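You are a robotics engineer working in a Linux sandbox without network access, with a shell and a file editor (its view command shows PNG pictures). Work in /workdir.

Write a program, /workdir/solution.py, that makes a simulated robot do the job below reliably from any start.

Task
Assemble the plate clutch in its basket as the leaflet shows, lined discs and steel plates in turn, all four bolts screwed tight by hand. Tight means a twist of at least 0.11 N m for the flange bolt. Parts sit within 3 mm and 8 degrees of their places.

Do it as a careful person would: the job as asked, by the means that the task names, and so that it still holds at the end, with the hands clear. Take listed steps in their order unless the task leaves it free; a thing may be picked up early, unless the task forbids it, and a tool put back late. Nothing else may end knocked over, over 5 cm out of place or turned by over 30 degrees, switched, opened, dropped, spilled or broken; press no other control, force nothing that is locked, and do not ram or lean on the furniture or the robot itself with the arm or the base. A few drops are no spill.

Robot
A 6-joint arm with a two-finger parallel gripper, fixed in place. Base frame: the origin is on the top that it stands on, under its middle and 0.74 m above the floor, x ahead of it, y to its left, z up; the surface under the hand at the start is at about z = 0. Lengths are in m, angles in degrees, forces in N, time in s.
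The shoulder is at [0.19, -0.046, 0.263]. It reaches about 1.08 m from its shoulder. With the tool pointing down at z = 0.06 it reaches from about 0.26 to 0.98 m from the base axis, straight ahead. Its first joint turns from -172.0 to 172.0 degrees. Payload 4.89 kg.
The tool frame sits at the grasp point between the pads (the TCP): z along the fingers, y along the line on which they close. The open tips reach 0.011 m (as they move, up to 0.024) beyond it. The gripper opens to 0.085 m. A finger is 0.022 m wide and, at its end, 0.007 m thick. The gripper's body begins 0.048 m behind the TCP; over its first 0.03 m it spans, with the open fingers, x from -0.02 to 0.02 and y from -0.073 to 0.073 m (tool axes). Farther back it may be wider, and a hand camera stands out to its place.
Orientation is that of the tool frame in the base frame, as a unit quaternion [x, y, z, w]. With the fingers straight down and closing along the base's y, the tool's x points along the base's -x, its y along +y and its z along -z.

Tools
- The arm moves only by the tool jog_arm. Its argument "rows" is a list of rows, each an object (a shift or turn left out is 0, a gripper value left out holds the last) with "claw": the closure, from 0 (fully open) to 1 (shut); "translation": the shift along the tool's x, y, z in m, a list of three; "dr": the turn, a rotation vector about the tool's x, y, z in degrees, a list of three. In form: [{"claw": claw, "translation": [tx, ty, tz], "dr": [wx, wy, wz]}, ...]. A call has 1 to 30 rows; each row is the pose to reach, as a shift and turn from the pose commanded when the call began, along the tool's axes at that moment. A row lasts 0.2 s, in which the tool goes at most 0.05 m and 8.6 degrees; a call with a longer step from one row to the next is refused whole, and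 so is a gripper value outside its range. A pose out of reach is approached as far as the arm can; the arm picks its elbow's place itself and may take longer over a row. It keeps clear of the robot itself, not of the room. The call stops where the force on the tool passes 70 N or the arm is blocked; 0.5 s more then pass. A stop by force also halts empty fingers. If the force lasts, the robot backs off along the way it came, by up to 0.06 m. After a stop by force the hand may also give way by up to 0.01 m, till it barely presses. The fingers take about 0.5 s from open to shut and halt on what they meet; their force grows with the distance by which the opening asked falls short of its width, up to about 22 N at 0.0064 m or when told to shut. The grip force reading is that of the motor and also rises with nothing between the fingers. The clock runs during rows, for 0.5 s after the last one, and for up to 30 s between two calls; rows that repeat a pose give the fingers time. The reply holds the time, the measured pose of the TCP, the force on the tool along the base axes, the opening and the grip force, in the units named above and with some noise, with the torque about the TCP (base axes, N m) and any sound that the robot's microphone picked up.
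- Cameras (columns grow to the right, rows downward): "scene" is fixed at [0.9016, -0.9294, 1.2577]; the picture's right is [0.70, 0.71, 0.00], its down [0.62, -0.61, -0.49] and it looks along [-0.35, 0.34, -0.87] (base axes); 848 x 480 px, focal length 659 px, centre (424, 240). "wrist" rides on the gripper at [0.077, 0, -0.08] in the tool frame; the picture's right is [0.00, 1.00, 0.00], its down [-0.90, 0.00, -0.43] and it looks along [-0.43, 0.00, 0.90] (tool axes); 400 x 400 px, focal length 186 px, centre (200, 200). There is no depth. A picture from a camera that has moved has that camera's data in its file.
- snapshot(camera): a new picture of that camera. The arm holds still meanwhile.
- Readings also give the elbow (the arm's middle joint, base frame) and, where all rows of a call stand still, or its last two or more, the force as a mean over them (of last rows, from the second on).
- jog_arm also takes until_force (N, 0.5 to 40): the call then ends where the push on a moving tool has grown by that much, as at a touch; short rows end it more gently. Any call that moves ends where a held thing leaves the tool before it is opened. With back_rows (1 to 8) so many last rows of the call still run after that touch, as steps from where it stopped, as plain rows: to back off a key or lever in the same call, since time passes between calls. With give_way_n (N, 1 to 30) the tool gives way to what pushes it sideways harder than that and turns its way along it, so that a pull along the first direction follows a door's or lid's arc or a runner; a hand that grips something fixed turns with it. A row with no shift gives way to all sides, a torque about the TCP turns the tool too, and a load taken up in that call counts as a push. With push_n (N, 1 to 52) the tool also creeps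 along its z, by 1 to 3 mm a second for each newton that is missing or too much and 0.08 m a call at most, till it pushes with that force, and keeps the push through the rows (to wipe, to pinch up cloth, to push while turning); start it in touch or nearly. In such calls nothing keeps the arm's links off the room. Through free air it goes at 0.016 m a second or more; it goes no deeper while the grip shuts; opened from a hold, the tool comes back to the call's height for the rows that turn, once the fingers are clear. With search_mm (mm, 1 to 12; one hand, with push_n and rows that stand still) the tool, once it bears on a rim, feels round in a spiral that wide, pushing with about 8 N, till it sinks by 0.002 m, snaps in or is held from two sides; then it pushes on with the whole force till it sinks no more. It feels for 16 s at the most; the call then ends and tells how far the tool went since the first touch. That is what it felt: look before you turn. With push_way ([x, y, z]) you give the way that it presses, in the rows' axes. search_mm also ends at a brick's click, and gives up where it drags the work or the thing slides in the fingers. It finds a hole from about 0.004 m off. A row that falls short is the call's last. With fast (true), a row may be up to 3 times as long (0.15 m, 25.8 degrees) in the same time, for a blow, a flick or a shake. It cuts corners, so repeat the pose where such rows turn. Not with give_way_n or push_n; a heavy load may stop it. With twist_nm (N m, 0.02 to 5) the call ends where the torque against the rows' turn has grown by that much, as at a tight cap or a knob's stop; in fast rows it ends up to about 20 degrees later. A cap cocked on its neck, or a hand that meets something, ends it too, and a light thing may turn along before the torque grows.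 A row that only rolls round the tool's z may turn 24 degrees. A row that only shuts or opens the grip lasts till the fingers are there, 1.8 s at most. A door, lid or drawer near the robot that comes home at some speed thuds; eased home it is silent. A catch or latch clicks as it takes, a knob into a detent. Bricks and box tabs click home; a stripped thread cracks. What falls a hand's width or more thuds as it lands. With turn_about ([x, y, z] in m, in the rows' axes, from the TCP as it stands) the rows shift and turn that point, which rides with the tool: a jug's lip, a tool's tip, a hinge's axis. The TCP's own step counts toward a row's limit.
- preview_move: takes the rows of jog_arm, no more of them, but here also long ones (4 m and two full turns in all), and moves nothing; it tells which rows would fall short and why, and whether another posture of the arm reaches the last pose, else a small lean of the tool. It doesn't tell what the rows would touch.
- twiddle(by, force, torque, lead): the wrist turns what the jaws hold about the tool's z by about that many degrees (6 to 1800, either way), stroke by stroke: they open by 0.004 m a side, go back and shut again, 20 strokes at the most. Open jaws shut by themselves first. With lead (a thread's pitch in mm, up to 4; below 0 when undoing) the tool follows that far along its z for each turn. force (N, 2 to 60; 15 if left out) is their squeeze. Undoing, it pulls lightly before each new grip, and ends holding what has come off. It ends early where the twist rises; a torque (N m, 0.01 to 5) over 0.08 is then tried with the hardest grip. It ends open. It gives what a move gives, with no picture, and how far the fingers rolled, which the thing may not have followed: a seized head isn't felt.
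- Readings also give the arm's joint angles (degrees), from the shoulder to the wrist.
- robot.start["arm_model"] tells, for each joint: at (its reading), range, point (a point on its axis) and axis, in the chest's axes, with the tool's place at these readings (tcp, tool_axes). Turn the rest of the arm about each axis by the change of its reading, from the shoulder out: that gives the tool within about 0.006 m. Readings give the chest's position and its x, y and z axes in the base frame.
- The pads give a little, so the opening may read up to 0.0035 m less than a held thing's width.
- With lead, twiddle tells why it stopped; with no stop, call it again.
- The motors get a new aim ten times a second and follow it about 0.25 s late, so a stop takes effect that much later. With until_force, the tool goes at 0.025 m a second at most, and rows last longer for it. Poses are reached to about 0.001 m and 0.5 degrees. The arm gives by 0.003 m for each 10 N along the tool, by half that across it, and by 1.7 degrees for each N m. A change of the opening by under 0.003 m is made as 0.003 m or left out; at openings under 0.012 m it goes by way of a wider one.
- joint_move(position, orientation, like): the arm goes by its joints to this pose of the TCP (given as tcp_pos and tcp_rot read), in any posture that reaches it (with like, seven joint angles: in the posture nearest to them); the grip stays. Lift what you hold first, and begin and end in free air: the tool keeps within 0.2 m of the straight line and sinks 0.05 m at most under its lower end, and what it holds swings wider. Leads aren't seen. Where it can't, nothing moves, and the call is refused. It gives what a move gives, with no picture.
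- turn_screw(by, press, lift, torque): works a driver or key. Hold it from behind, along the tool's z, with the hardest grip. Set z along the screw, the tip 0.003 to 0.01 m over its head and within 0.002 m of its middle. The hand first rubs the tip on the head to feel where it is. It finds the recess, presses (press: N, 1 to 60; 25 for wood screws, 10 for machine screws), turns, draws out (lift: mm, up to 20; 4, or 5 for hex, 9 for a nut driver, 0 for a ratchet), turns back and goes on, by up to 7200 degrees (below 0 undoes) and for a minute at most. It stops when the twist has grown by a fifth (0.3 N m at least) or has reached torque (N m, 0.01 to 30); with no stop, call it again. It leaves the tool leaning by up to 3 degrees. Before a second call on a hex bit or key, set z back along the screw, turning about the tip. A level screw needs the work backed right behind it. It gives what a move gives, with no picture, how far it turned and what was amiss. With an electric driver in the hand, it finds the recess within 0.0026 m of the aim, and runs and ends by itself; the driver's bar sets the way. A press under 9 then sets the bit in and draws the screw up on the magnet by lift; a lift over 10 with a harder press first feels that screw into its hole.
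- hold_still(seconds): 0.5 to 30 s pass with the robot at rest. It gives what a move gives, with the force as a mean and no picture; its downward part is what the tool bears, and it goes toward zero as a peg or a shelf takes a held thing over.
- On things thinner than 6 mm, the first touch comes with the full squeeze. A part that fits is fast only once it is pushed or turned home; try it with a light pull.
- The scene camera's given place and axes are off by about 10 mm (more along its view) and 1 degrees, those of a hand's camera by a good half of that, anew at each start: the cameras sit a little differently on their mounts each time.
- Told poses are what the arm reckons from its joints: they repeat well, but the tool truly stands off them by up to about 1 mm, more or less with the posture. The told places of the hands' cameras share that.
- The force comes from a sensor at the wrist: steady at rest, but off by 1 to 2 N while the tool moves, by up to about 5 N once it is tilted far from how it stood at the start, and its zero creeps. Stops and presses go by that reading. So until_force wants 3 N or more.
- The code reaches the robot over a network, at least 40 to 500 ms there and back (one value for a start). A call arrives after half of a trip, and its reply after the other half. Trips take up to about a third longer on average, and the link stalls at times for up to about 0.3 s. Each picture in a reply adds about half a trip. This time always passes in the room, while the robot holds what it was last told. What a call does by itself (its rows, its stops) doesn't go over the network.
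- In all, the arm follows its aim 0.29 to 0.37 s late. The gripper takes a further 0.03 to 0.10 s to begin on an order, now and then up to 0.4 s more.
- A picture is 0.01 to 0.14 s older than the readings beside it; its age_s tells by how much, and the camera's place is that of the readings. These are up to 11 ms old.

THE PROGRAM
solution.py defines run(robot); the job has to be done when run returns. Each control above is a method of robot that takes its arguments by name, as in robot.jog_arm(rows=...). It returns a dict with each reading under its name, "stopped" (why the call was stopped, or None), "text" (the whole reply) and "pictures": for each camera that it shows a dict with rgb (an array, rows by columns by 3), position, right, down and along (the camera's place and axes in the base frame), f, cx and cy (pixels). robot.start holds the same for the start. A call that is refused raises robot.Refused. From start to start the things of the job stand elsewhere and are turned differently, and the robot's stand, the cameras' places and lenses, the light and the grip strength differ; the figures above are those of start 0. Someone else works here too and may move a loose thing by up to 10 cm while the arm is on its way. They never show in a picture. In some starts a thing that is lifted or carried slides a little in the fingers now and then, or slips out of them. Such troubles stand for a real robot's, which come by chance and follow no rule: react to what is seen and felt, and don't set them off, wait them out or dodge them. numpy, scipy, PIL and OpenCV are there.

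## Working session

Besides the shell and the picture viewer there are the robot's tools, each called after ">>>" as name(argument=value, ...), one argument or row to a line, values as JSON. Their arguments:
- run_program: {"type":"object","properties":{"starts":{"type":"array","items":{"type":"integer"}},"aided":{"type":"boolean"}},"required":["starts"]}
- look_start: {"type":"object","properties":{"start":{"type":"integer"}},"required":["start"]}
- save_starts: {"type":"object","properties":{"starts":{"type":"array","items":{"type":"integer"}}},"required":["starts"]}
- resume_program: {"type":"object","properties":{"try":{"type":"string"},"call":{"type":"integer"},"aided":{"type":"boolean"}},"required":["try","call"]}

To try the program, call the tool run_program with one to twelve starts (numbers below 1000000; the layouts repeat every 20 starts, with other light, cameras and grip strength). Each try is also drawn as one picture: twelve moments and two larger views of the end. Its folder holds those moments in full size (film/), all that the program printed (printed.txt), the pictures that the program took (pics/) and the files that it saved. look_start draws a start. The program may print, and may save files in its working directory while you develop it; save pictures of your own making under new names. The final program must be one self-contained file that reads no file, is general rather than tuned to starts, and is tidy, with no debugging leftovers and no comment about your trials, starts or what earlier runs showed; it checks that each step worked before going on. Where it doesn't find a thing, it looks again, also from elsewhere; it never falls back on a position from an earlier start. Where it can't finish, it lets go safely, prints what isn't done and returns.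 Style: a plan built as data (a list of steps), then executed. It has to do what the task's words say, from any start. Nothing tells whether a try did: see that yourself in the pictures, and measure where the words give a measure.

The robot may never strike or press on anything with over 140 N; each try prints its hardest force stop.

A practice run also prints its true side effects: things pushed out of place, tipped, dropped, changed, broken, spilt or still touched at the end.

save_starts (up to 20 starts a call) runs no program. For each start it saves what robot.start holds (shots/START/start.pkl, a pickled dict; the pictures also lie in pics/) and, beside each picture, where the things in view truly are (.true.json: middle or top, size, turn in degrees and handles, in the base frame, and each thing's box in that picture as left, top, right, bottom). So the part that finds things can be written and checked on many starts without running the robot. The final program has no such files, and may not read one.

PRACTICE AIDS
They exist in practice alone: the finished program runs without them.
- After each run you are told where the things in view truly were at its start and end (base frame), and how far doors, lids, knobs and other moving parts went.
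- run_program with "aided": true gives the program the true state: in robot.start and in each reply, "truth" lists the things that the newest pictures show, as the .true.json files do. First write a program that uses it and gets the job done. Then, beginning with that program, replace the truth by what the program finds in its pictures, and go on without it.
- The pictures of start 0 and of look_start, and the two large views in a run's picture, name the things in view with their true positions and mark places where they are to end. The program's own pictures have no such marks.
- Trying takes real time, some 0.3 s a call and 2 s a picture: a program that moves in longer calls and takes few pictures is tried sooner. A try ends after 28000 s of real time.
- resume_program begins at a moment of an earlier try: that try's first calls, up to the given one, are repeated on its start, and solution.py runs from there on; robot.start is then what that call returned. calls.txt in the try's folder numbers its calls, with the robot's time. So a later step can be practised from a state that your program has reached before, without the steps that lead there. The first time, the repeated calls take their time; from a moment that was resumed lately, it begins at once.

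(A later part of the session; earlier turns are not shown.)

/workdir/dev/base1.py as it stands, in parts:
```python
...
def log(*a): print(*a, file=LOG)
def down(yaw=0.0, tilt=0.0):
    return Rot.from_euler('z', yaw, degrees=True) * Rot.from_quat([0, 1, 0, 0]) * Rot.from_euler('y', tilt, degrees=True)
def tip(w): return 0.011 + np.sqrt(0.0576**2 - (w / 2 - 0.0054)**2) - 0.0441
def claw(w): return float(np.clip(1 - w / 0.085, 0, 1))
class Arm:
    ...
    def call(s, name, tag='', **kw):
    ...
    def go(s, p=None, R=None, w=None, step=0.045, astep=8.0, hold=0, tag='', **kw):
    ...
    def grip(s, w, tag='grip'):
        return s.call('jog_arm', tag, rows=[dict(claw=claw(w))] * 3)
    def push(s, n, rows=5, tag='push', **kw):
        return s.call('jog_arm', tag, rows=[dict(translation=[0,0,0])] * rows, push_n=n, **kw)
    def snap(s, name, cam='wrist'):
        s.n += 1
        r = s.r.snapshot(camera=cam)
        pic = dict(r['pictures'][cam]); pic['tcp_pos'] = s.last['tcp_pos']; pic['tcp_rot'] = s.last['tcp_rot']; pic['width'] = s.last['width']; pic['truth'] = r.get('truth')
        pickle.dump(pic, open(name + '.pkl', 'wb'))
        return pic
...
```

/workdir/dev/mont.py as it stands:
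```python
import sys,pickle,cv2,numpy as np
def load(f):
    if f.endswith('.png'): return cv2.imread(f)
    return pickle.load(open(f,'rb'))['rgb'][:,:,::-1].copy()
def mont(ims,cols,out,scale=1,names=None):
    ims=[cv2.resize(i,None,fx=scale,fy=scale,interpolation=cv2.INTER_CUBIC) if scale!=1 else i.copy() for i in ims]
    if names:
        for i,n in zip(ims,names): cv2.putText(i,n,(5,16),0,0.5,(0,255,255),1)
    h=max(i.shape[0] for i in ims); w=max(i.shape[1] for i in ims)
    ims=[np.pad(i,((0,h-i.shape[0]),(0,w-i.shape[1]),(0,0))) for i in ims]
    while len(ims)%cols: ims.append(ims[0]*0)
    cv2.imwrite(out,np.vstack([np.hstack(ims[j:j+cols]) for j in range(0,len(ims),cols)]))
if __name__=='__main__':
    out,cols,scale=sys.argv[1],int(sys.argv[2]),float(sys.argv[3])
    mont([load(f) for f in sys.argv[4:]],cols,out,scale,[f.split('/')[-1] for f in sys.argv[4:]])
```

```bash
cd /workdir; ls shots/0 shots/0/pics; python3 - <<'E'
import json,glob
def T(s):
    f=glob.glob(f'shots/{s}/**/*scene*.true.json',recursive=True)[0]
    return json.load(open(f))
t=T(0); print(type(t)); print(json.dumps(t)[:1500])
for a,b in ((0,20),(3,23),(6,26),(10,30),(16,36),(16,56),(16,1016),(10,2010)):
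    print('==',a,b)
    ta,tb=T(a),T(b)
    ta=ta if isinstance(ta,list) else ta['things']; tb=tb if isinstance(tb,list) else tb['things']
    for x,y in zip(ta,tb):
        if x.get('centre')!=y.get('centre') or x['name']!=y['name']: print('  ',x['name'],x.get('centre'),y['name'],y.get('centre'))
E
```

```text
shots/0:
pics
start.pkl

shots/0/pics:
000_scene.json
000_scene.png
000_scene.true.json
000_wrist.json
000_wrist.png
000_wrist.true.json
<class 'dict'>
{"time_s": 0.0, "things": [{"name": "centre washer", "centre": [0.547, -0.33, 0.021], "size": [0.038, 0.038, 0.002], "yaw": 90.0, "tilt": 0, "foot_top_z": [0.02, 0.022], "box": [503, 237, 521, 253]}, {"name": "splined centre", "centre": [0.517, -0.435, 0.032], "size": [0.12, 0.12, 0.04], "yaw": 90.0, "tilt": 0, "foot_top_z": [0.012, 0.052], "box": [439, 243, 496, 294]}, {"name": "lined disc", "centre": [0.337, -0.576, 0.026], "size": [0.133, 0.133, 0.003], "yaw": 90.0, "tilt": 0, "foot_top_z": [0.024, 0.027], "box": [329, 226, 392, 282]}, {"name": "toothed steel plate", "centre": [0.337, -0.154, 0.025], "size": [0.12, 0.12, 0.002], "yaw": 90.0, "tilt": 0, "foot_top_z": [0.024, 0.026], "box": [470, 121, 522, 162]}, {"name": "lined disc", "centre": [0.337, -0.72, 0.026], "size": [0.133, 0.133, 0.003], "yaw": 90.0, "tilt": 0, "foot_top_z": [0.024, 0.027], "box": [275, 267, 340, 327]}, {"name": "toothed steel plate", "centre": [0.337, -0.01, 0.025], "size": [0.12, 0.12, 0.002], "yaw": 90.0, "tilt": 0, "foot_top_z": [0.024, 0.026], "box": [512, 88, 562, 127]}, {"name": "lined disc", "centre": [0.507, -0.576, 0.026], "size": [0.133, 0.133, 0.003], "yaw": 90.0, "tilt": 0, "foot_top_z": [0.024, 0.027], "box": [383, 276, 449, 337]}, {"name": "toothed steel plate", "centre": [0.507, -0.154, 0.025], "size": [0.12, 0.12, 0.002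], "yaw": 90.0, "tilt": 0, "foot_top_z": [0.024, 0.026], "box": [525, 162, 579, 207]}, {"name": "lined disc", "centre": [0.507, -0.72, 0.026], "size": [0.133, 0.133
== 0 20
== 3 23
== 6 26
== 10 30
== 16 36
== 16 56
== 16 1016
== 10 2010
```

```bash
cd /workdir; python3 dev/mont.py v/a.png 2 1 shots/16/pics/*scene.png shots/36/pics/*scene.png shots/10/pics/*scene.png shots/30/pics/*scene.png
```

```text
(no output)
```

View /workdir/v/a.png

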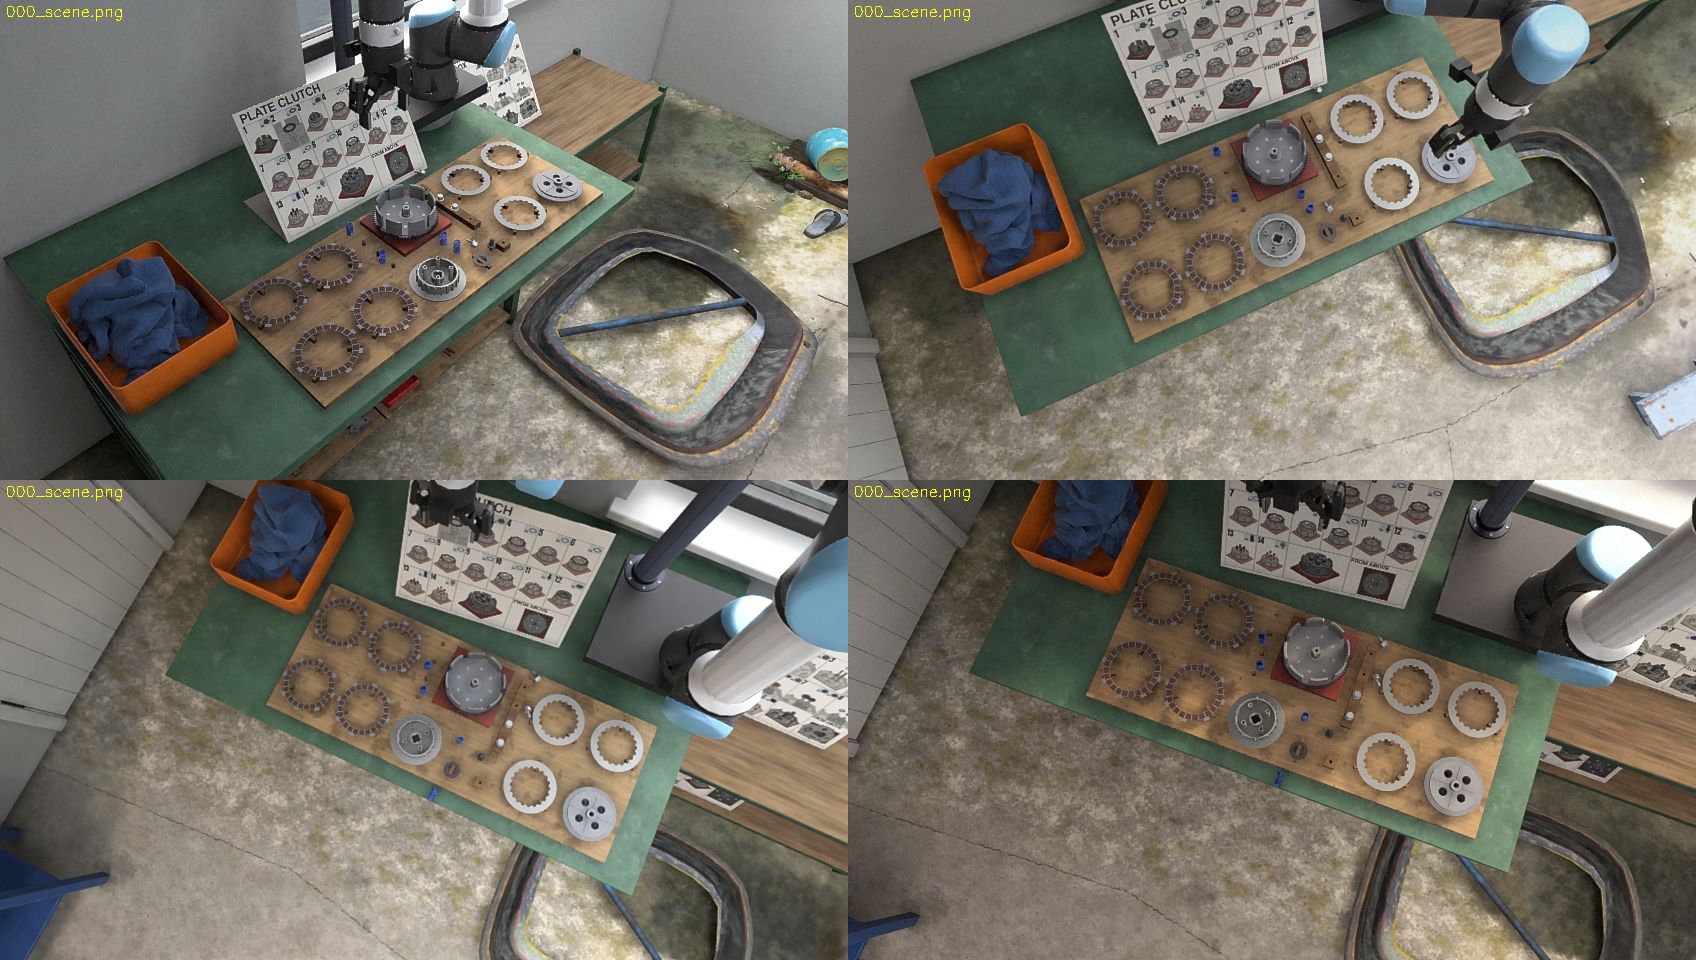

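```bash
cd /workdir; cat runs/008_start14/log.txt | cut -c1-420; echo; cat runs/008_start10/log.txt | cut -c1-420; python3 - <<'E'
import json,glob
for s in range(20):
    t=json.load(open(f'shots/{s}/pics/000_scene.true.json'))['things']
    W=[x for x in t if x['name']=='centre washer']
    out=[]
    for x in t:
        n=x['name'].split()[-1]
        if n in('spring','bolt','piece','cover','centre','washer'): out.append(f"{n[:2]}({x['centre'][0]*1000:.0f},{x['centre'][1]*1000:.0f},{x['centre'][2]*1000:.0f};{x['yaw']:.0f},{x['tilt']})")
    print(s,' '.join(out))
E
```

```text
15 near p [265.3 -94.5 152. ] F [0.0, -0.1, 0.7] w 85.2 g 0.0 out of reach, approached as far as the arm can: row 2 (row 2: the arm would meet the robot's body; short by 0.
[-61.1, -35.2, 0.0, 158.7, 123.6, 90.0, 118.8]
[ 0.237 -0.06 ] 0 -180 0 would fall short: row 2 (row 2: the arm would meet the robot's body; short by 0.097 m and 0.0 degrees; another posture of the arm reaches the last pose)
[ 0.237 -0.06 ] 0 -90 0 would fall short: row 2 (row 2: the arm would meet the robot's body; short by 0.097 m and 0.0 degrees; another posture of the arm reaches the last pose)
[ 0.237 -0.06 ] 0 0 0 would fall short: row 1, 2 (row 1: the arm would meet the robot's body; short by 0.0 m and 81.0 degrees; another posture of the arm reaches the last pose)
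[ 0.237 -0.06 ] 0 90 0 would fall short: row 1, 2 (row 1: joint 6 at its end (1 is at the shoulder); short by 0.001 m and 34.0 degrees; another posture of the arm reaches the last pose)
[ 0.237 -0.06 ] 0.052 -90 0 would fall short: row 2 (row 2: the arm would meet the robot's body; short by 0.099 m and 0.0 degrees; no clear posture reaches the last pose from here; it does with the tool turned by [0.0, 15.0, 0.0] degrees about the base axes)
[ 0.237 -0.06 ] 0.052 -180 0 would fall short: row 2 (row 2: the arm would meet the robot's body; short by 0.099 m and 0.0 degrees; no clear posture reaches the last pose from here; it does with the tool turned by [15.0, 0.0, 0.0] degrees about the base axes)
[ 0.237 -0.06 ] 0 -180 10 would fall short: row 1, 2 (row 1: the arm would meet the robot's body; short by 0.0 m and 10.0 degrees; no clear posture reaches the last pose from here; it does with the tool turned by [15.0, 0.0, 3.0] degrees about the base axes)
[ 0.237 -0.06 ] 0 -180 -10 would fall short: row 2 (row 2: the arm would meet the robot's body; short by 0.056 m and 0.0 degrees; another posture of the arm reaches the last pose)
[ 0.237 -0.06 ] 0.052 -180 10 would fall short: row 1, 2 (row 1: the arm would meet the robot's body; short by 0.0 m and 10.0 degrees; another posture of the arm reaches the last pose)
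[ 0.237 -0.06 ] 0.052 -180 -10 every row is in reach

15 near p [306.1 -60.4 120.4] F [0.0, -0.3, 0.0] w 85.2 g 0.0
[-45.6, -18.1, 0.0, 159.1, 141.2, 90.1, 134.4]
[ 0.287 -0.06 ] 0 -180 0 would fall short: row 2 (row 2: the arm would meet the robot's body; short by 0.088 m and 0.0 degrees; another posture of the arm reaches the last pose)
[ 0.287 -0.06 ] 0 -90 0 would fall short: row 2 (row 2: the arm would meet the robot's body; short by 0.088 m and 0.0 degrees; another posture of the arm reaches the last pose)
[ 0.287 -0.06 ] 0 0 0 would fall short: row 1, 2 (row 1: joint 6 at its end (1 is at the shoulder); short by 0.0 m and 139.0 degrees; another posture of the arm reaches the last pose)
[ 0.287 -0.06 ] 0 90 0 would fall short: row 1, 2 (row 1: joint 6 at its end (1 is at the shoulder); short by 0.0 m and 49.0 degrees; another posture of the arm reaches the last pose)
[ 0.287 -0.06 ] 0.052 -90 0 would fall short: row 2 (row 2: the arm would meet the robot's body; short by 0.092 m and 0.0 degrees; another posture of the arm reaches the last pose)
[ 0.287 -0.06 ] 0.052 -180 0 would fall short: row 2 (row 2: the arm would meet the robot's body; short by 0.092 m and 0.0 degrees; another posture of the arm reaches the last pose)
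[ 0.287 -0.06 ] 0 -180 10 would fall short: row 1, 2 (row 1: the arm would meet the robot's body; short by 0.0 m and 10.0 degrees; another posture of the arm reaches the last pose)
[ 0.287 -0.06 ] 0 -180 -10 would fall short: row 2 (row 2: the arm would meet the robot's body; short by 0.008 m and 0.0 degrees; no clear posture reaches the last pose from here; it does with the tool turned by [15.0, 0.0, -3.0] degrees about the base axes)
[ 0.287 -0.06 ] 0.052 -180 10 would fall short: row 1, 2 (row 1: the arm would meet the robot's body; short by 0.0 m and 10.0 degrees; another posture of the arm reaches the last pose)
[ 0.287 -0.06 ] 0.052 -180 -10 every row is in reach
0 wa(547,-330,21;90,0) ce(517,-435,32;90,0) pi(591,-274,30;-41,0) co(507,-10,27;90,0) sp(424,-475,27;90,0) sp(376,-475,27;90,0) sp(328,-475,27;90,0) sp(262,-474,27;-6,0) bo(466,-286,22;-96,100)
1 wa(497,-380,21;90,0) ce(467,-485,32;90,0) pi(445,-341,30;142,0) co(457,-60,27;90,0) sp(374,-525,27;90,0) sp(316,-534,27;-163,0) sp(278,-525,27;90,0) sp(238,-537,27;143,0) bo(399,-343,22;-62,106)
2 wa(497,-380,21;90,0) ce(467,-485,32;90,0) pi(448,-365,30;19,0) co(457,-60,27;90,0) sp(374,-525,27;90,0) sp(326,-525,27;90,0) sp(278,-525,27;90,0) sp(230,-525,27;90,0) bo(439,-307,22;-168,100)
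3 wa(497,-380,21;90,0) ce(467,-485,32;90,0) pi(450,-323,30;-86,0) co(457,-60,27;90,0) sp(374,-525,27;90,0) sp(414,-346,27;90,0) sp(278,-525,27;90,0) sp(341,-533,27;-45,0) bo(403,-381,22;26,100)
4 wa(547,-380,21;90,0) ce(517,-485,32;90,0) pi(511,-319,30;-9,0) co(507,-60,27;90,0) sp(498,-355,27;22,0) sp(376,-525,27;90,0) sp(340,-533,27;122,0) sp(258,-520,27;-27,0) bo(444,-305,26;90,0)
5 wa(547,-380,21;90,0) ce(517,-485,32;90,0) pi(547,-310,32;90,0) co(507,-60,27;90,0) sp(424,-525,27;90,0) sp(468,-339,27;-160,0) sp(490,-385,27;-64,0) sp(280,-525,27;90,0) bo(444,-305,26;90,0)
6 wa(497,-380,21;90,0) ce(467,-485,32;90,0) pi(440,-332,30;60,0) co(521,5,27;91,0) sp(374,-525,27;90,0) sp(322,-538,27;-71,0) sp(278,-525,27;90,0) sp(230,-525,27;90,0) bo(439,-395,22;-118,100)
7 wa(547,-380,21;90,0) ce(517,-485,32;90,0) pi(464,-354,30;-92,0) co(507,-60,27;90,0) sp(424,-525,27;90,0) sp(376,-525,27;90,0) sp(318,-512,27;11,0) sp(253,-519,27;92,0) bo(444,-305,26;90,0)
8 wa(547,-380,21;90,0) ce(547,-478,32;180,0) pi(585,-331,30;62,0) co(507,-60,27;90,0) sp(424,-525,27;90,0) sp(476,-350,27;-51,0) sp(328,-525,27;90,0) sp(280,-525,27;90,0) bo(458,-392,22;74,100)
9 wa(497,-380,21;90,0) ce(467,-485,32;90,0) pi(401,-344,30;-86,0) co(457,-60,27;90,0) sp(374,-525,27;90,0) sp(326,-525,27;90,0) sp(278,-525,27;90,0) sp(230,-525,27;90,0) bo(419,-391,22;6,100)
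10 wa(497,-380,21;90,0) ce(467,-485,32;90,0) pi(443,-332,30;-21,0) co(457,-60,27;90,0) sp(427,-391,27;122,0) sp(566,-397,8;-89,90) sp(297,-535,27;-133,0) sp(355,-518,27;142,0) bo(394,-305,26;90,0)
11 wa(547,-330,21;90,0) ce(517,-435,32;90,0) pi(486,-285,30;-81,0) co(507,-10,27;90,0) sp(424,-475,27;90,0) sp(378,-461,27;23,0) sp(343,-483,27;-25,0) sp(280,-475,27;90,0) bo(444,-255,26;90,0)
12 wa(497,-380,21;90,0) ce(467,-485,32;90,0) pi(491,-338,30;-14,0) co(457,-60,27;90,0) sp(430,-349,27;92,0) sp(373,-526,27;-123,0) sp(278,-525,27;90,0) sp(230,-525,27;90,0) bo(410,-398,22;124,100)
13 wa(547,-330,21;90,0) ce(517,-435,32;90,0) pi(511,-269,30;-61,0) co(507,-10,27;90,0) sp(424,-475,27;90,0) sp(376,-475,27;90,0) sp(341,-475,27;81,0) sp(280,-475,27;90,0) bo(452,-312,22;-9,100)
14 wa(447,-380,21;90,0) ce(417,-485,32;90,0) pi(447,-310,32;90,0) co(407,-60,27;90,0) sp(324,-525,27;90,0) sp(397,-330,27;-45,0) sp(255,-522,27;105,0) sp(375,-394,27;-110,0) bo(344,-305,26;90,0)
15 wa(547,-330,21;90,0) ce(517,-435,32;90,0) pi(506,-263,30;173,0) co(507,-10,27;90,0) sp(409,-467,27;-117,0) sp(376,-475,27;90,0) sp(256,-471,27;150,0) sp(294,-474,27;10,0) bo(447,-284,22;-141,100)
16 wa(547,-330,21;90,0) ce(517,-435,32;90,0) pi(535,-286,30;-165,0) co(507,-10,27;90,0) sp(395,-481,27;-102,0) sp(485,-343,27;171,0) sp(447,-346,27;165,0) sp(280,-475,27;90,0) bo(495,-306,22;-44,106)
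17 wa(447,-380,21;90,0) ce(437,-475,32;-3,0) pi(380,-355,30;-70,0) co(407,-60,27;90,0) sp(324,-525,27;90,0) sp(276,-525,27;90,0) sp(161,-532,27;-24,0) sp(344,-426,27;-80,0) bo(344,-305,26;90,0)
18 wa(547,-330,21;90,0) ce(517,-435,32;90,0) pi(516,-283,30;80,0) co(507,-10,27;90,0) sp(473,-334,27;88,0) sp(376,-475,27;90,0) sp(328,-475,27;90,0) sp(280,-475,27;90,0) bo(444,-255,26;90,0)
19 wa(447,-380,21;90,0) ce(417,-485,32;90,0) pi(398,-307,30;-110,0) co(407,-60,27;90,0) sp(324,-525,27;90,0) sp(377,-343,27;147,0) sp(287,-519,27;32,0) sp(180,-525,27;90,0) bo(373,-396,22;100,100)
```

```bash
cd /workdir; ls runs/007_start0 runs/007_start0/film | head -80; cat runs/007_start0/log.txt | cut -c1-200 | tail -60; tail -5 runs/005_start0/calls.txt | cut -c1-200
```

```text
runs/007_start0:
c1.pkl
c2.pkl
c3.pkl
calls.txt
d0a.pkl
d0b.pkl
d1b.pkl
d2b.pkl
d3b.pkl
film
film.png
log.txt
p0a.pkl
p0b.pkl
p1b.pkl
p2b.pkl
pics
printed.txt
solution.py
u0.pkl
u1.pkl
u2.pkl
u3.pkl

runs/007_start0/film:
00_83s.png
01_88s.png
02_99s.png
03_106s.png
04_118s.png
05_125s.png
06_141s.png
07_150s.png
08_168s.png
09_179s.png
10_199s.png
11_199s.png
3 d0 p [ 508.3 -576.1   34.1] F [0.3, 0.7, 0.9] w 86.0 g 0.0 mean force: [0.45, 0.73, 0.59]
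5 over p [ 347.8 -364.8  105.3] F [0.4, 0.1, -0.1] w 85.7 g 0.1 mean force: [-0.33, 0.73, -0.06]
7 down p [ 347.2 -365.9   87.1] F [0.2, 0.5, -0.1] w 85.1 g 0.0
8 release p [ 347.4 -365.6   91.4] F [0.3, 0.4, -0.5] w 74.0 g 0.0
13 p0 p [ 506.9 -153.5   35. ] F [-0.1, 0.4, 0.7] w 78.8 g 0.1 mean force: [-0.04, 0.34, 0.71]
15 over p [ 347.3 -365.1  104.5] F [0.1, 0.9, -0.8] w 78.8 g 0.0 mean force: [-0.26, 0.02, -0.66]
17 down p [ 347.4 -365.2   88.9] F [0.4, 0.8, -0.2] w 78.8 g 0.0
18 release p [ 347.2 -365.1   93.5] F [0.2, 0.6, 0.0] w 64.1 g 0.2
23 d1 p [ 337.8 -576.1   32.3] F [0.5, 0.7, -0.1] w 86.8 g 0.1 mean force: [0.54, 0.68, -0.23]
25 over p [ 347.8 -364.9  105. ] F [0.3, 0.6, -0.3] w 86.8 g 0.1 mean force: [0.21, 1.24, -0.36]
26 down p [ 347.8 -365.2   86.9] F [0.4, 0.2, -0.3] w 86.8 g 0.0
27 release p [ 347.6 -365.    90.9] F [0.0, 0.3, -0.1] w 73.3 g 0.0
32 p1 p [ 337.6 -154.4   36.6] F [0.5, -0.6, 3.5] w 79.6 g 0.0 mean force: [0.5, 0.0, 2.16]
34 over p [ 348.1 -365.2  104.2] F [0.4, 0.8, 0.0] w 78.5 g 0.1 mean force: [0.66, 0.11, -0.05]
35 down p [ 348.2 -365.    89.2] F [0.2, 1.1, 0.1] w 78.5 g 0.1
36 release p [ 348.3 -364.9   93.6] F [0.1, 1.1, 0.2] w 64.4 g 0.0
41 d2 p [ 507.5 -720.1   32.4] F [-0.2, 0.9, 0.4] w 87.1 g 0.0 mean force: [-0.16, 0.87, 0.34]
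43 over p [ 348.3 -365.   105.4] F [0.3, 0.6, 0.2] w 87.1 g 0.0 mean force: [-0.12, 1.25, -0.38]
44 down p [ 348.4 -364.9   87.3] F [0.6, 0.8, -0.4] w 87.1 g 0.1
45 release p [ 348.3 -364.5   91.7] F [0.1, 0.6, -0.3] w 74.0 g 0.1
50 p2 p [338.1  -9.8  53.1] F [0.7, 0.8, 0.1] w 77.9 g 0.0 mean force: [0.65, 0.92, 0.2]
52 over p [ 346.8 -365.7  112. ] F [0.3, 0.6, 0.2] w 77.9 g 0.0 mean force: [0.46, 0.03, 0.11]
53 down p [ 346.7 -365.5   94.5] F [0.3, 0.6, 0.4] w 77.9 g 0.0
54 release p [ 346.8 -365.4   99.3] F [0.1, 0.7, -0.2] w 64.1 g 0.0
59 d3 p [ 336.8 -720.2   35.3] F [0.0, 0.8, 1.3] w 86.0 g 0.1 mean force: [-0.11, 0.84, 0.83]
61 over p [ 347.3 -365.1  103.9] F [0.1, 0.8, -0.3] w 84.8 g 0.1 mean force: [0.07, 1.34, -0.23]
62 down p [ 347.6 -365.2   86.6] F [0.1, 0.7, 0.3] w 84.8 g 0.0
63 release p [ 347.4 -365.4   90. ] F [0.4, 0.6, -0.3] w 74.0 g 0.1
69 pushpiece p [ 591.6 -273.6   58.6] F [0.3, 1.0, 0.3] w 10.1 g 21.2 mean force: [0.43, 0.93, 0.16]
73 down p [ 347.4 -365.8  113.5] F [0.4, 0.7, 0.6] w 10.1 g 22.4 stopped in row 6: the force on the tool changed by as much as was asked; the commanded pose now lies on the ro
75 grip p [ 347.4 -365.8  113.5] F [0.4, 0.6, 0.0] w 18.0 g 0.1 mean force: [0.33, 0.77, 0.29]
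80 cover touch p [507.4 -10.4  54. ] F [0.4, 1.0, 1.0] w 36.0 g 0.1 stopped in row 7: the force on the tool changed by as much as was asked; the commanded pose now lies on the ro
82 cover p [507.   -9.7  56. ] F [0.4, 1.0, -0.3] w 22.0 g 22.0 mean force: [0.38, 0.88, -0.04]
84 over p [ 348.6 -365.2  145.3] F [0.7, 1.2, -1.5] w 22.0 g 22.1 mean force: [0.18, 0.46, -1.49]
86 down p [ 348.5 -365.3  132. ] F [0.4, 0.7, 0.6] w 22.0 g 22.0 stopped in row 7: the force on the tool changed by as much as was asked; the commanded pose now lies on the ro
88 grip p [ 348.5 -365.3  131.9] F [0.6, 0.6, 0.5] w 32.4 g 0.0 mean force: [0.52, 0.76, 0.39]
130 146.6 s jog_arm
131 147.6 s jog_arm
132 148.6 s jog_arm
133 149.7 s jog_arm
134 149.7 s snapshot
```

```bash
cd /workdir; sed -n '/^B = /,$p' runs/007_start0/solution.py; sed -n '/^B = /,$p' runs/005_start0/solution.py | head -40; python3 dev/mont.py v/a.png 4 1 runs/007_start0/{d0a,d0b,p0a,p0b,u0,u1,u2,u3,c1,c2,c3,d3b}.pkl
```

```text
B = np.array([0.3477, -0.3651])
def run(robot):
    a = Arm(robot); R0 = down(-179.9)
    def ring(name, D, disc):
        w0, w1, z0, w2 = (0.066, 0.085, 0.033, 0.074) if disc else (0.058, 0.078, 0.0355, 0.064)
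        a.go([*D, 0.12], R0, w=w0)
        a.go([*D, z0], R0)
        a.grip(w1, name)
        a.go([*D, 0.105], R0, step=0.025)
        a.go([*B, 0.105], R0, hold=2, tag='over')
        if name in 'd0 p0': a.snap(name + 'a')
        a.go([*B, 0.076 + tip(w1)], R0, step=0.004, until_force=4, tag='down')
        dz = tip(w2) - tip(w1)
        a.call('jog_arm', 'release', rows=[dict(translation=[0, 0, -dz * k / 3], claw=claw(w1 + (w2 - w1) * k / 3)) for k in (1, 2, 3, 3)])
        a.go([*B, 0.12], R0); a.snap(name + 'b')
    ring('d0', [0.5075, -0.5763], 1)
    ring('p0', [0.5075, -0.154], 0)
    ring('d1', [0.3375, -0.5763], 1)
    ring('p1', [0.3375, -0.154], 0)
    ring('d2', [0.5075, -0.7203], 1)
    ring('p2', [0.5075 - 0.17, -0.010], 0)
    ring('d3', [0.3375, -0.7203], 1)
    P = [0.5915, -0.274]
    a.go([*P, 0.12], R0, w=0.026)
    a.go([*P, 0.034 + tip(0.01)], R0); a.snap('u0')
    a.grip(0.0, 'pushpiece')
    a.go([*P, 0.125], R0)
    a.go([*B, 0.125], R0, hold=2); a.snap('u1')
    a.go([*B, 0.095], R0, step=0.003, until_force=4, tag='down'); a.snap('u2')
    a.grip(0.018)
    a.go([*B, 0.13], R0); a.snap('u3')
    C = [0.5075, -0.010]
    a.go([*C, 0.13], R0, w=0.036)
    a.go([*C, 0.07], R0)
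    a.go([*C, 0.05], R0, step=0.003, until_force=4, tag='cover touch')
    a.rel([0, 0, 0.002])
    a.grip(0.0, 'cover')
    a.go([*C, 0.145], R0, step=0.03)
    a.go([*B, 0.145], R0, hold=2, tag='over'); a.snap('c1')
    a.go([*B, 0.095], R0, step=0.003, until_force=5, tag='down'); a.snap('c2')
    a.grip(0.032)
    a.go([*B, 0.14], R0); a.snap('c3')
B = np.array([0.3477, -0.3651])
def run(robot):
    a = Arm(robot)
    a.go([0.2, -0.55, 0.38]); R = down(-90); R0 = down(-179.9)
    a.go([0.45, -0.4, 0.25], R)
    a.exact([*B, 0.13], R, 'over'); a.snap('b0')
    a.exact([*B, 0.13], R0, 'over'); a.snap('b1')
    W = [0.5475, -0.3305]
    a.go([*W, 0.13], R0, w=0.05)
    a.exact([*W, 0.06], R0, 'w'); a.snap('w0')
    a.exact([*W, 0.0175 + tip(0.038)], R0, 'w')
    a.grip(0.03); a.snap('w1')
    a.rel([0, 0, 0.08], tag='lift')
    a.exact([*B, 0.12], R0, 'b'); a.exact([*B, 0.072 + tip(0.038)], R0, 'b'); a.snap('w2')
    a.rel([0, 0, -0.035], step=0.004, until_force=3, tag='down'); a.snap('w3')
    a.rel([0, 0, 0.001]); a.grip(0.048)
    a.exact([*B, 0.13], R0, 'b'); a.snap('w4')
    H = [0.5175, -0.4355]
    a.go([*H, 0.13], R0, w=0.038)
    a.exact([*H, 0.085], R0, 'h'); a.snap('h0')
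    a.rel([0, 0, 0.020 + tip(0.026) - 0.085], step=0.004, until_force=5, tag='down')
    a.grip(0.0); a.snap('h1')
    a.rel([0, 0, 0.1], step=0.02, hold=3, tag='lift')
    a.exact([*B, 0.14], R0, 'b'); a.exact([*B, 0.12], R0, 'b'); a.snap('h2')
    a.rel([0, 0, -0.05], step=0.004, until_force=4, tag='down'); a.snap('h3')
    a.push(12, search_mm=3, tag='search'); a.snap('h4')
    a.rel([0, 0, 0.003]); a.grip(0.036)
    a.exact([*B, 0.13], R0, 'b'); a.snap('h5')
    D = [0.5075, -0.5763]
    a.go([*D, 0.13], R0, w=0.062)
    a.exact([*D, 0.07], R0, 'd'); a.snap('d0')
    a.exact([*D, 0.0225 + tip(0.076)], R0, 'd')
    a.grip(0.085); a.snap('d1')
    a.rel([0, 0, 0.09], step=0.02, hold=3, tag='lift'); a.snap('d2')
    a.exact([*B, 0.12], R0, 'b'); a.exact([*B, 0.105], R0, 'b'); a.snap('d3')
    a.rel([0, 0, -0.03], step=0.004, until_force=3, tag='down'); a.snap('d4')
    a.rel([0, 0, 0.003]); a.grip(0.068); a.snap('d5')
    a.exact([*B, 0.13], R0, 'b'); a.snap('d6')
    D = [0.5077, -0.154]
    a.go([*D, 0.13], R0, w=0.056)
```

View /workdir/v/a.png

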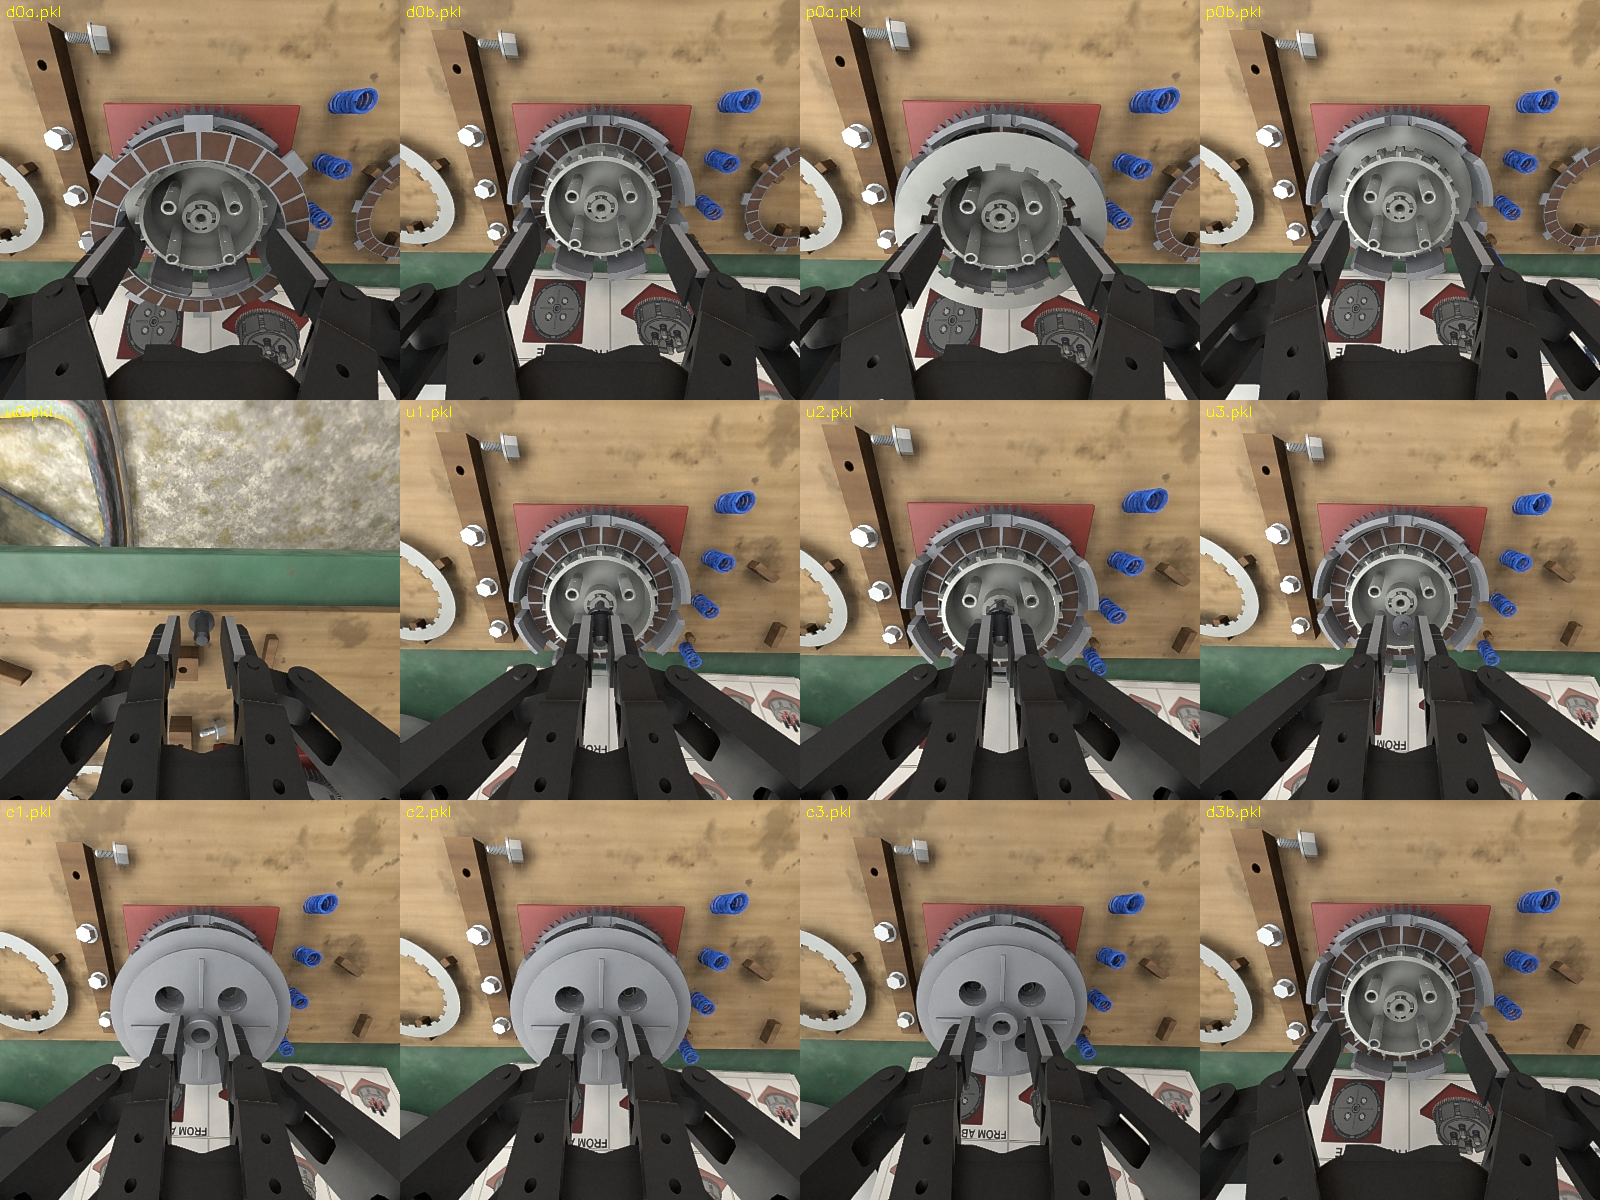

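```bash
cd /workdir; cat > dev/exp.py <<'E'
def run(robot):
    a = Arm(robot); R0 = down(-179.9)
    def ring(name, D, disc):
        w0, w1, z0, w2 = (0.066, 0.085, 0.0318, 0.074) if disc else (0.058, 0.078, 0.0335, 0.064)
        a.go([*D, 0.11], R0, w=w0)
        a.go([*D, z0], R0)
        a.grip(w1, name)
        a.go([*D, 0.105], R0, step=0.025)
        a.go([*B, 0.105], R0, tag='over')
        a.go([*B, 0.076 + tip(w1)], R0, step=0.004, until_force=4, tag='down')
        dz = tip(w2) - tip(w1)
        a.call('jog_arm', 'release', rows=[dict(translation=[0, 0, -dz * k / 3], claw=claw(w1 + (w2 - w1) * k / 3)) for k in (1, 2, 3, 3)])
        a.go([*B, 0.11], R0); a.snap(name + 'b')
    ring('d0', [0.5075, -0.5763], 1)
    ring('p0', [0.5075, -0.154], 0)
    ring('d1', [0.3375, -0.5763], 1)
    ring('p1', [0.3375, -0.154], 0)
    ring('d2', [0.5075, -0.7203], 1)
    RL = down(-179.9, -20); ax = RL.apply([0, 0, 1])
    S = np.array([0.3375, -0.010 - 0.0515, 0.019]) - ax * tip(0.02)
    a.go([S[0], S[1] - 0.1, 0.12], R0, w=0.034)
    a.go(S + [0, 0, 0.06], RL, tag='lean'); a.snap('l0')
    a.go(S, RL, tag='lean'); a.grip(0); a.snap('l1')
    a.go(S + [0, 0, 0.05], RL, step=0.02); a.snap('l2')
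    S2 = S + [0.17, -0.144, 0]
    a.go(S2 + [0, 0, 0.05], RL); a.go(S2 + [0, 0, 0.008], RL); a.go(S2 - [0, 0, 0.003], RL, step=0.003, until_force=3, tag='set'); a.snap('l3')
    a.grip(0.03); a.go(S2 + [0, 0, 0.06], RL); a.snap('l4')
    ring('p2', [0.5075, -0.154], 0)
    ring('d3', [0.3375, -0.7203], 1)
    P = [0.5915, -0.274]
    a.go([*P, 0.12], R0, w=0.026)
    a.go([*P, 0.034 + tip(0.01)], R0)
    a.grip(0.0, 'pushpiece')
    a.go([*P, 0.125], R0)
    a.go([*B, 0.125], R0, hold=2); a.snap('u1')
    a.go([*B, 0.095], R0, step=0.003, until_force=3, tag='down'); a.snap('u2')
    a.push(8, search_mm=3, tag='search'); a.snap('u3')
    a.grip(0.018)
    a.go([*B, 0.13], R0); a.snap('u4')
    C = [0.5075, -0.010]
    a.go([*C, 0.13], R0, w=0.036)
    a.go([*C, 0.0565], R0)
    a.grip(0.0, 'cover')
    a.go([*C, 0.145], R0, step=0.03)
    a.go([*B, 0.145], R0, hold=2, tag='over'); a.snap('c1')
    a.go([*B, 0.095], R0, step=0.003, until_force=4, tag='down'); a.snap('c2')
    a.push(10, search_mm=3, tag='search'); a.snap('c3')
    a.grip(0.032)
    a.go([*B, 0.14], R0); a.snap('c4')
E
cat dev/base1.py dev/exp.py > solution.py
```

```text
(no output)
```

>>> resume_program(
  try="005_start0",
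  call=72,
  aided=true,
)

```text
start 0: the program ran to its end; ended at 222 s after 104 calls; force stops 0; side effects: none; picture: runs/010_start0/film.png
truly, at the start (base frame, m): centre washer middle [0.547, -0.33, 0.021], turned 90.0 degrees; splined centre middle [0.517, -0.435, 0.032], turned 90.0 degrees; lined disc middle [0.337, -0.576, 0.026], turned 90.0 degrees; toothed steel plate middle [0.337, -0.154, 0.025], turned 90.0 degrees; lined disc middle [0.337, -0.72, 0.026], turned 90.0 degrees; toothed steel plate middle [0.337, -0.01, 0.025], turned 90.0 degrees; lined disc middle [0.507, -0.576, 0.026], turned 90.0 degrees; toothed steel plate middle [0.507, -0.154, 0.025], turned 90.0 degrees; lined disc middle [0.507, -0.72, 0.026], turned 90.0 degrees; push piece middle [0.591, -0.274, 0.03], turned -41.0 degrees; spring cover middle [0.507, -0.01, 0.027], turned 90.0 degrees; blue spring middle [0.424, -0.475, 0.027], turned 90.0 degrees; blue spring middle [0.376, -0.475, 0.027], turned 90.0 degrees; blue spring middle [0.328, -0.475, 0.027], turned 90.0 degrees; blue spring middle [0.262, -0.474, 0.027], turned -6.0 degrees; flange bolt middle [0.466, -0.286, 0.022], turned -96.0 degrees
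truly, at the end (base frame, m): splined centre middle [0.347, -0.365, 0.068], turned 90.0 degrees; lined disc middle [0.347, -0.365, 0.067], turned 90.0 degrees; spring cover middle [0.345, -0.365, 0.081], turned 90.0 degrees; blue spring middle [0.424, -0.475, 0.027], turned 90.0 degrees; blue spring middle [0.376, -0.475, 0.027], turned 90.0 degrees; blue spring middle [0.328, -0.475, 0.027], turned 90.0 degrees; blue spring middle [0.262, -0.474, 0.027], turned -6.0 degrees; flange bolt middle [0.46, -0.287, 0.022], turned -152.0 degrees; flange bolt middle [0.396, -0.255, 0.026], turned 90.0 degrees; flange bolt middle [0.348, -0.255, 0.026], turned 90.0 degrees; flange bolt middle [0.3, -0.255, 0.026], turned 90.0 degrees; basket on its holder middle [0.347, -0.365, 0.046], turned 90.0 degrees; plate clutch board middle [0.422, -0.365, 0.014], turned 90.0 degrees; plate clutch leaflet middle [0.112, -0.443, 0.133], turned 88.0 degrees
```

```bash
cd /workdir; grep -v -E " (over|release) " runs/010_start0/log.txt | cut -c1-260; python3 dev/mont.py v/a.png 4 1 runs/010_start0/{l1,l2,l3,l4,p2b,d3b,u2,u3,u4,c2,c3,c4}.pkl
```

```text
3 d0 p [ 508.1 -576.6   32.7] F [0.4, 0.8, 0.2] w 87.1 g 0.0 mean force: [0.53, 0.71, 0.03]
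6 down p [ 347.9 -365.2   87.1] F [0.4, 0.4, -0.3] w 87.1 g 0.1
12 p0 p [ 507.  -153.8   33.2] F [0.1, 0.3, 0.4] w 79.9 g 0.1 mean force: [0.21, 0.26, 0.07]
15 down p [ 348.1 -365.1   90. ] F [0.2, 0.4, -0.1] w 79.9 g 0.1
21 d1 p [ 338.  -576.5   31.9] F [0.0, 0.4, -0.1] w 87.1 g 0.1 mean force: [0.17, 0.48, -0.01]
24 down p [ 347.9 -365.    86.8] F [0.2, 0.5, -0.1] w 87.1 g 0.1
30 p1 p [ 336.9 -153.5   33.6] F [0.2, 0.4, 0.4] w 80.5 g 0.0 mean force: [0.26, 0.35, 0.29]
33 down p [ 348.2 -365.3   89.2] F [0.2, 1.1, -0.6] w 80.5 g 0.1
39 d2 p [ 508.4 -720.4   31.7] F [0.5, 1.2, 0.4] w 87.1 g 0.1 mean force: [0.28, 1.16, 0.34]
42 down p [ 347.3 -365.3   86.6] F [0.5, 0.6, -0.1] w 87.1 g 0.1
47 lean p [345.1 -61.5 100.9] F [0.5, 1.9, -0.8] w 34.0 g 0.0
49 lean p [345.5 -60.9  41.5] F [0.3, 1.4, -0.7] w 34.0 g 0.1
50 grip p [345.6 -61.   41.5] F [0.5, 1.7, -0.3] w 17.6 g 21.7 mean force: [0.33, 1.68, -0.5]
56 set p [ 516.  -205.7   41.3] F [0.4, 1.5, 0.1] w 17.6 g 21.6 stopped in row 4: the force on the tool changed by as much as was asked; the commanded pose now lies on the ro
58 grip p [ 516.  -205.7   41.2] F [0.3, 1.4, -0.7] w 30.1 g 0.1 mean force: [0.38, 1.43, -0.53]
63 p2 p [ 507.6 -153.7   32.9] F [0.6, 0.7, 0.1] w 81.2 g 0.1 mean force: [0.49, 0.77, 0.12]
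66 down p [ 348.1 -365.8   89.8] F [0.3, 0.7, -0.3] w 81.2 g 0.1
72 d3 p [ 338.9 -720.3   31.6] F [0.2, 0.2, 0.1] w 87.1 g 0.1 mean force: [0.11, 0.34, 0.14]
75 down p [ 347.4 -364.9   86.6] F [0.2, 0.3, 0.0] w 87.1 g 0.1
81 pushpiece p [ 590.8 -273.2   58.6] F [0.2, 0.7, 0.7] w 10.1 g 21.8 mean force: [0.26, 0.51, 0.58]
85 down p [ 347.8 -365.8  109.7] F [-0.1, 0.5, -0.5] w 9.5 g 22.1 stopped in row 7: the force on the tool changed by as much as was asked; the commanded pose now lies on the ro
87 search p [ 348.8 -367.6  103.5] F [0.5, 0.4, 0.4] w 9.5 g 21.9 mean force: [-0.74, 0.91, 5.73] the tool went since the first touch: [0.0012, -0.0017, -0.006] stopped in row 5: it sank and bears again, or is held from two sides; the commanded pose is now the
89 grip p [ 348.9 -367.6  103.5] F [0.4, 0.2, -0.3] w 18.0 g 0.1 mean force: [0.39, 0.38, -0.21]
94 cover p [507.7 -10.6  56.5] F [0.1, 0.6, 0.4] w 22.0 g 21.5 mean force: [0.1, 0.72, 0.35]
98 down p [ 347.  -365.   116.7] F [0.6, 0.0, 0.1] w 22.0 g 22.1 stopped in row 12: the force on the tool changed by as much as was asked; the commanded pose now lies on the r
100 search p [ 346.6 -363.8  110.9] F [0.7, 0.6, 0.7] w 22.0 g 22.0 mean force: [0.31, -0.32, 5.67] the tool went since the first touch: [-0.0001, 0.0014, -0.0055] stopped in row 5: it sank and bears again, or is held from two sides; the commanded pose is now 
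102 grip p [ 346.7 -363.8  110.9] F [0.8, 0.9, -0.2] w 32.4 g 0.0 mean force: [0.65, 0.9, 0.13]
```

View /workdir/v/a.png

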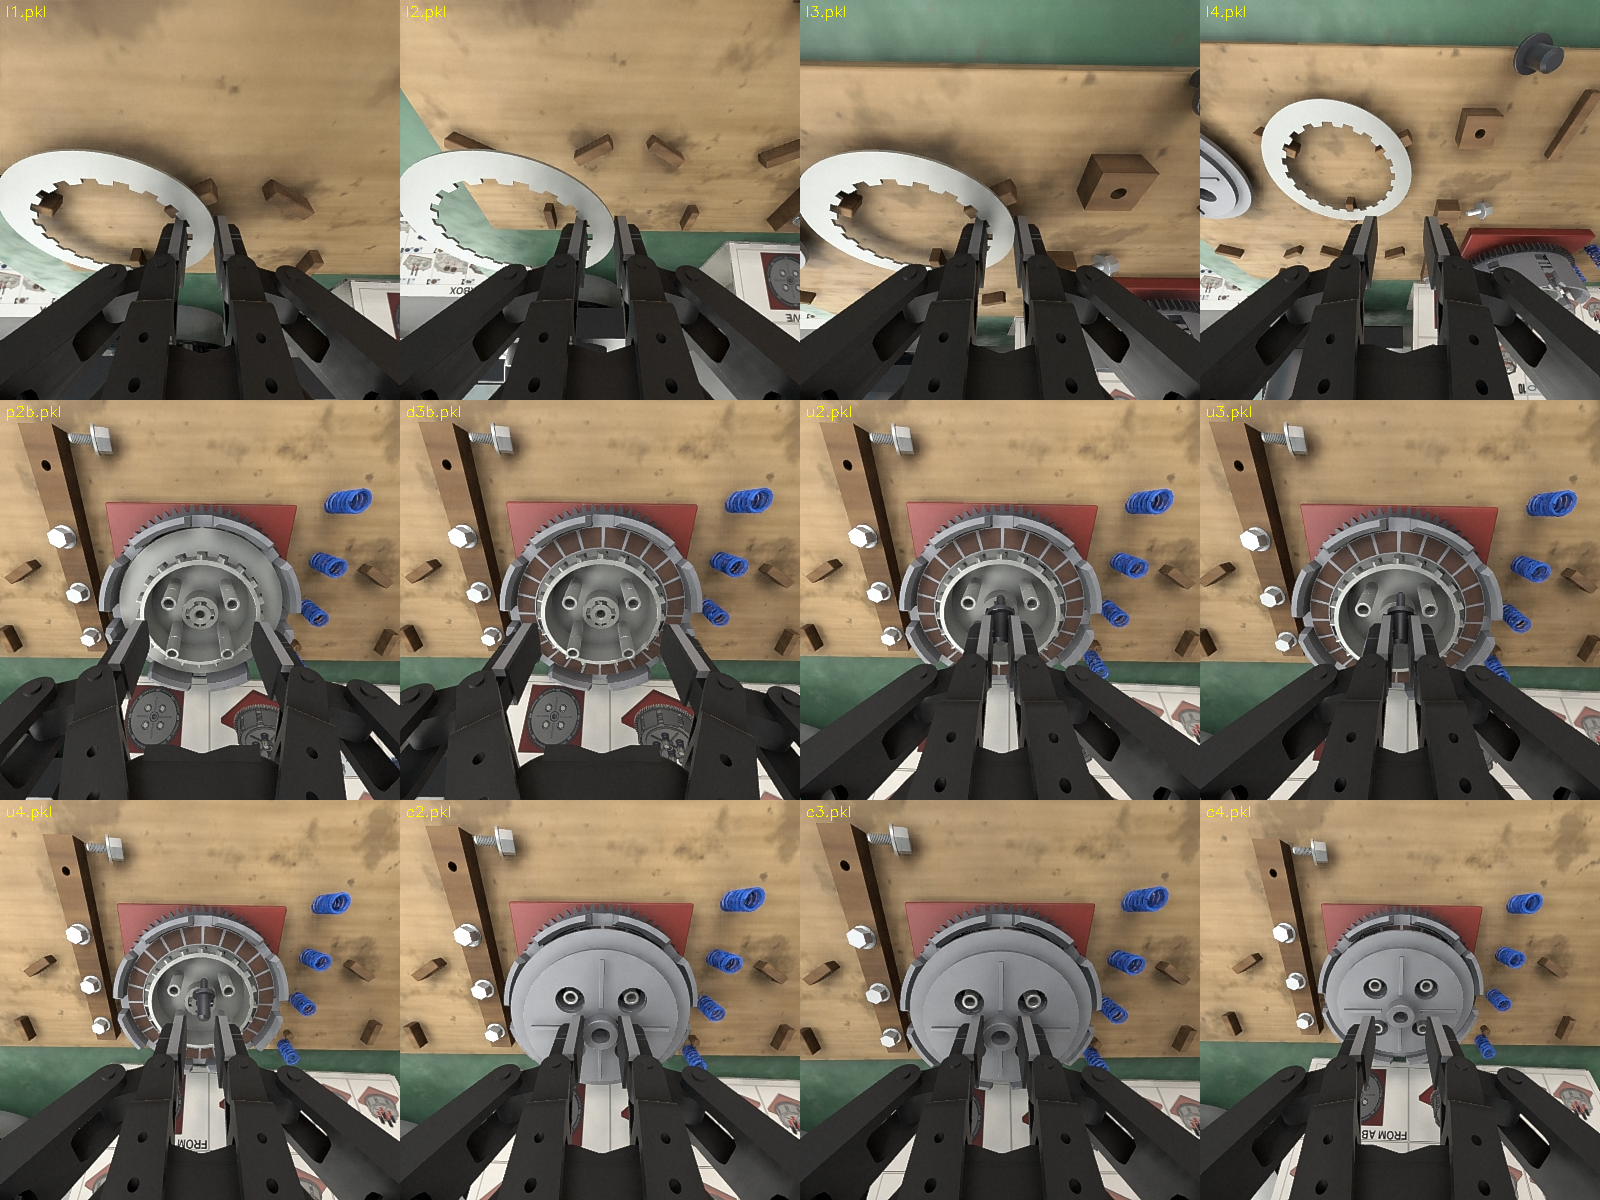

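```bash
cd /workdir; cat > dev/exp.py <<'E'
def run(robot):
    a = Arm(robot); R0 = down(-179.9)
    a.go([*B, 0.14], R0, w=0.012)
    c = np.zeros(3); p0 = a.mp; out = []
    def step(d, n=1, hold=0, **kw):
        nonlocal c
        d = np.array(d) / 1000.; t = R0.inv().apply(d)
        rows = [dict(translation=list(t * k / n)) for k in range(1, n + 1)]; rows += [rows[-1]] * hold
        r = robot.jog_arm(rows=rows, **kw); c = c + d
        m = np.array(r['tcp_pos']) - p0
        o = (Rot.from_quat(r['tcp_rot']) * R0.inv()).as_rotvec(degrees=True)
        log('cmd', (c * 1000).round(2), 'err', ((m - c) * 1000).round(1), 'rot', o.round(2), 't', r['time'])
    log('still'); [step([0, 0, 0]) for _ in range(4)]
    log('x'); [step([0.25, 0, 0]) for _ in range(8)]; [step([-0.25, 0, 0]) for _ in range(8)]
    log('y'); [step([0, 0.25, 0]) for _ in range(8)]; [step([0, -0.25, 0]) for _ in range(8)]
    log('z2'); [step([0, 0, -2], 2) for _ in range(6)]; [step([0, 0, 2], 2) for _ in range(6)]
    log('z10'); 
    for _ in range(4): step([0, 0, -10], 5); step([0, 0, 10], 1)
    log('z10 force'); 
    for _ in range(4): step([0, 0, -10], 10, until_force=4); step([0, 0, 10], 1, 4)
E
cat dev/base1.py dev/exp.py > solution.py
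```

```text
(no output)
```

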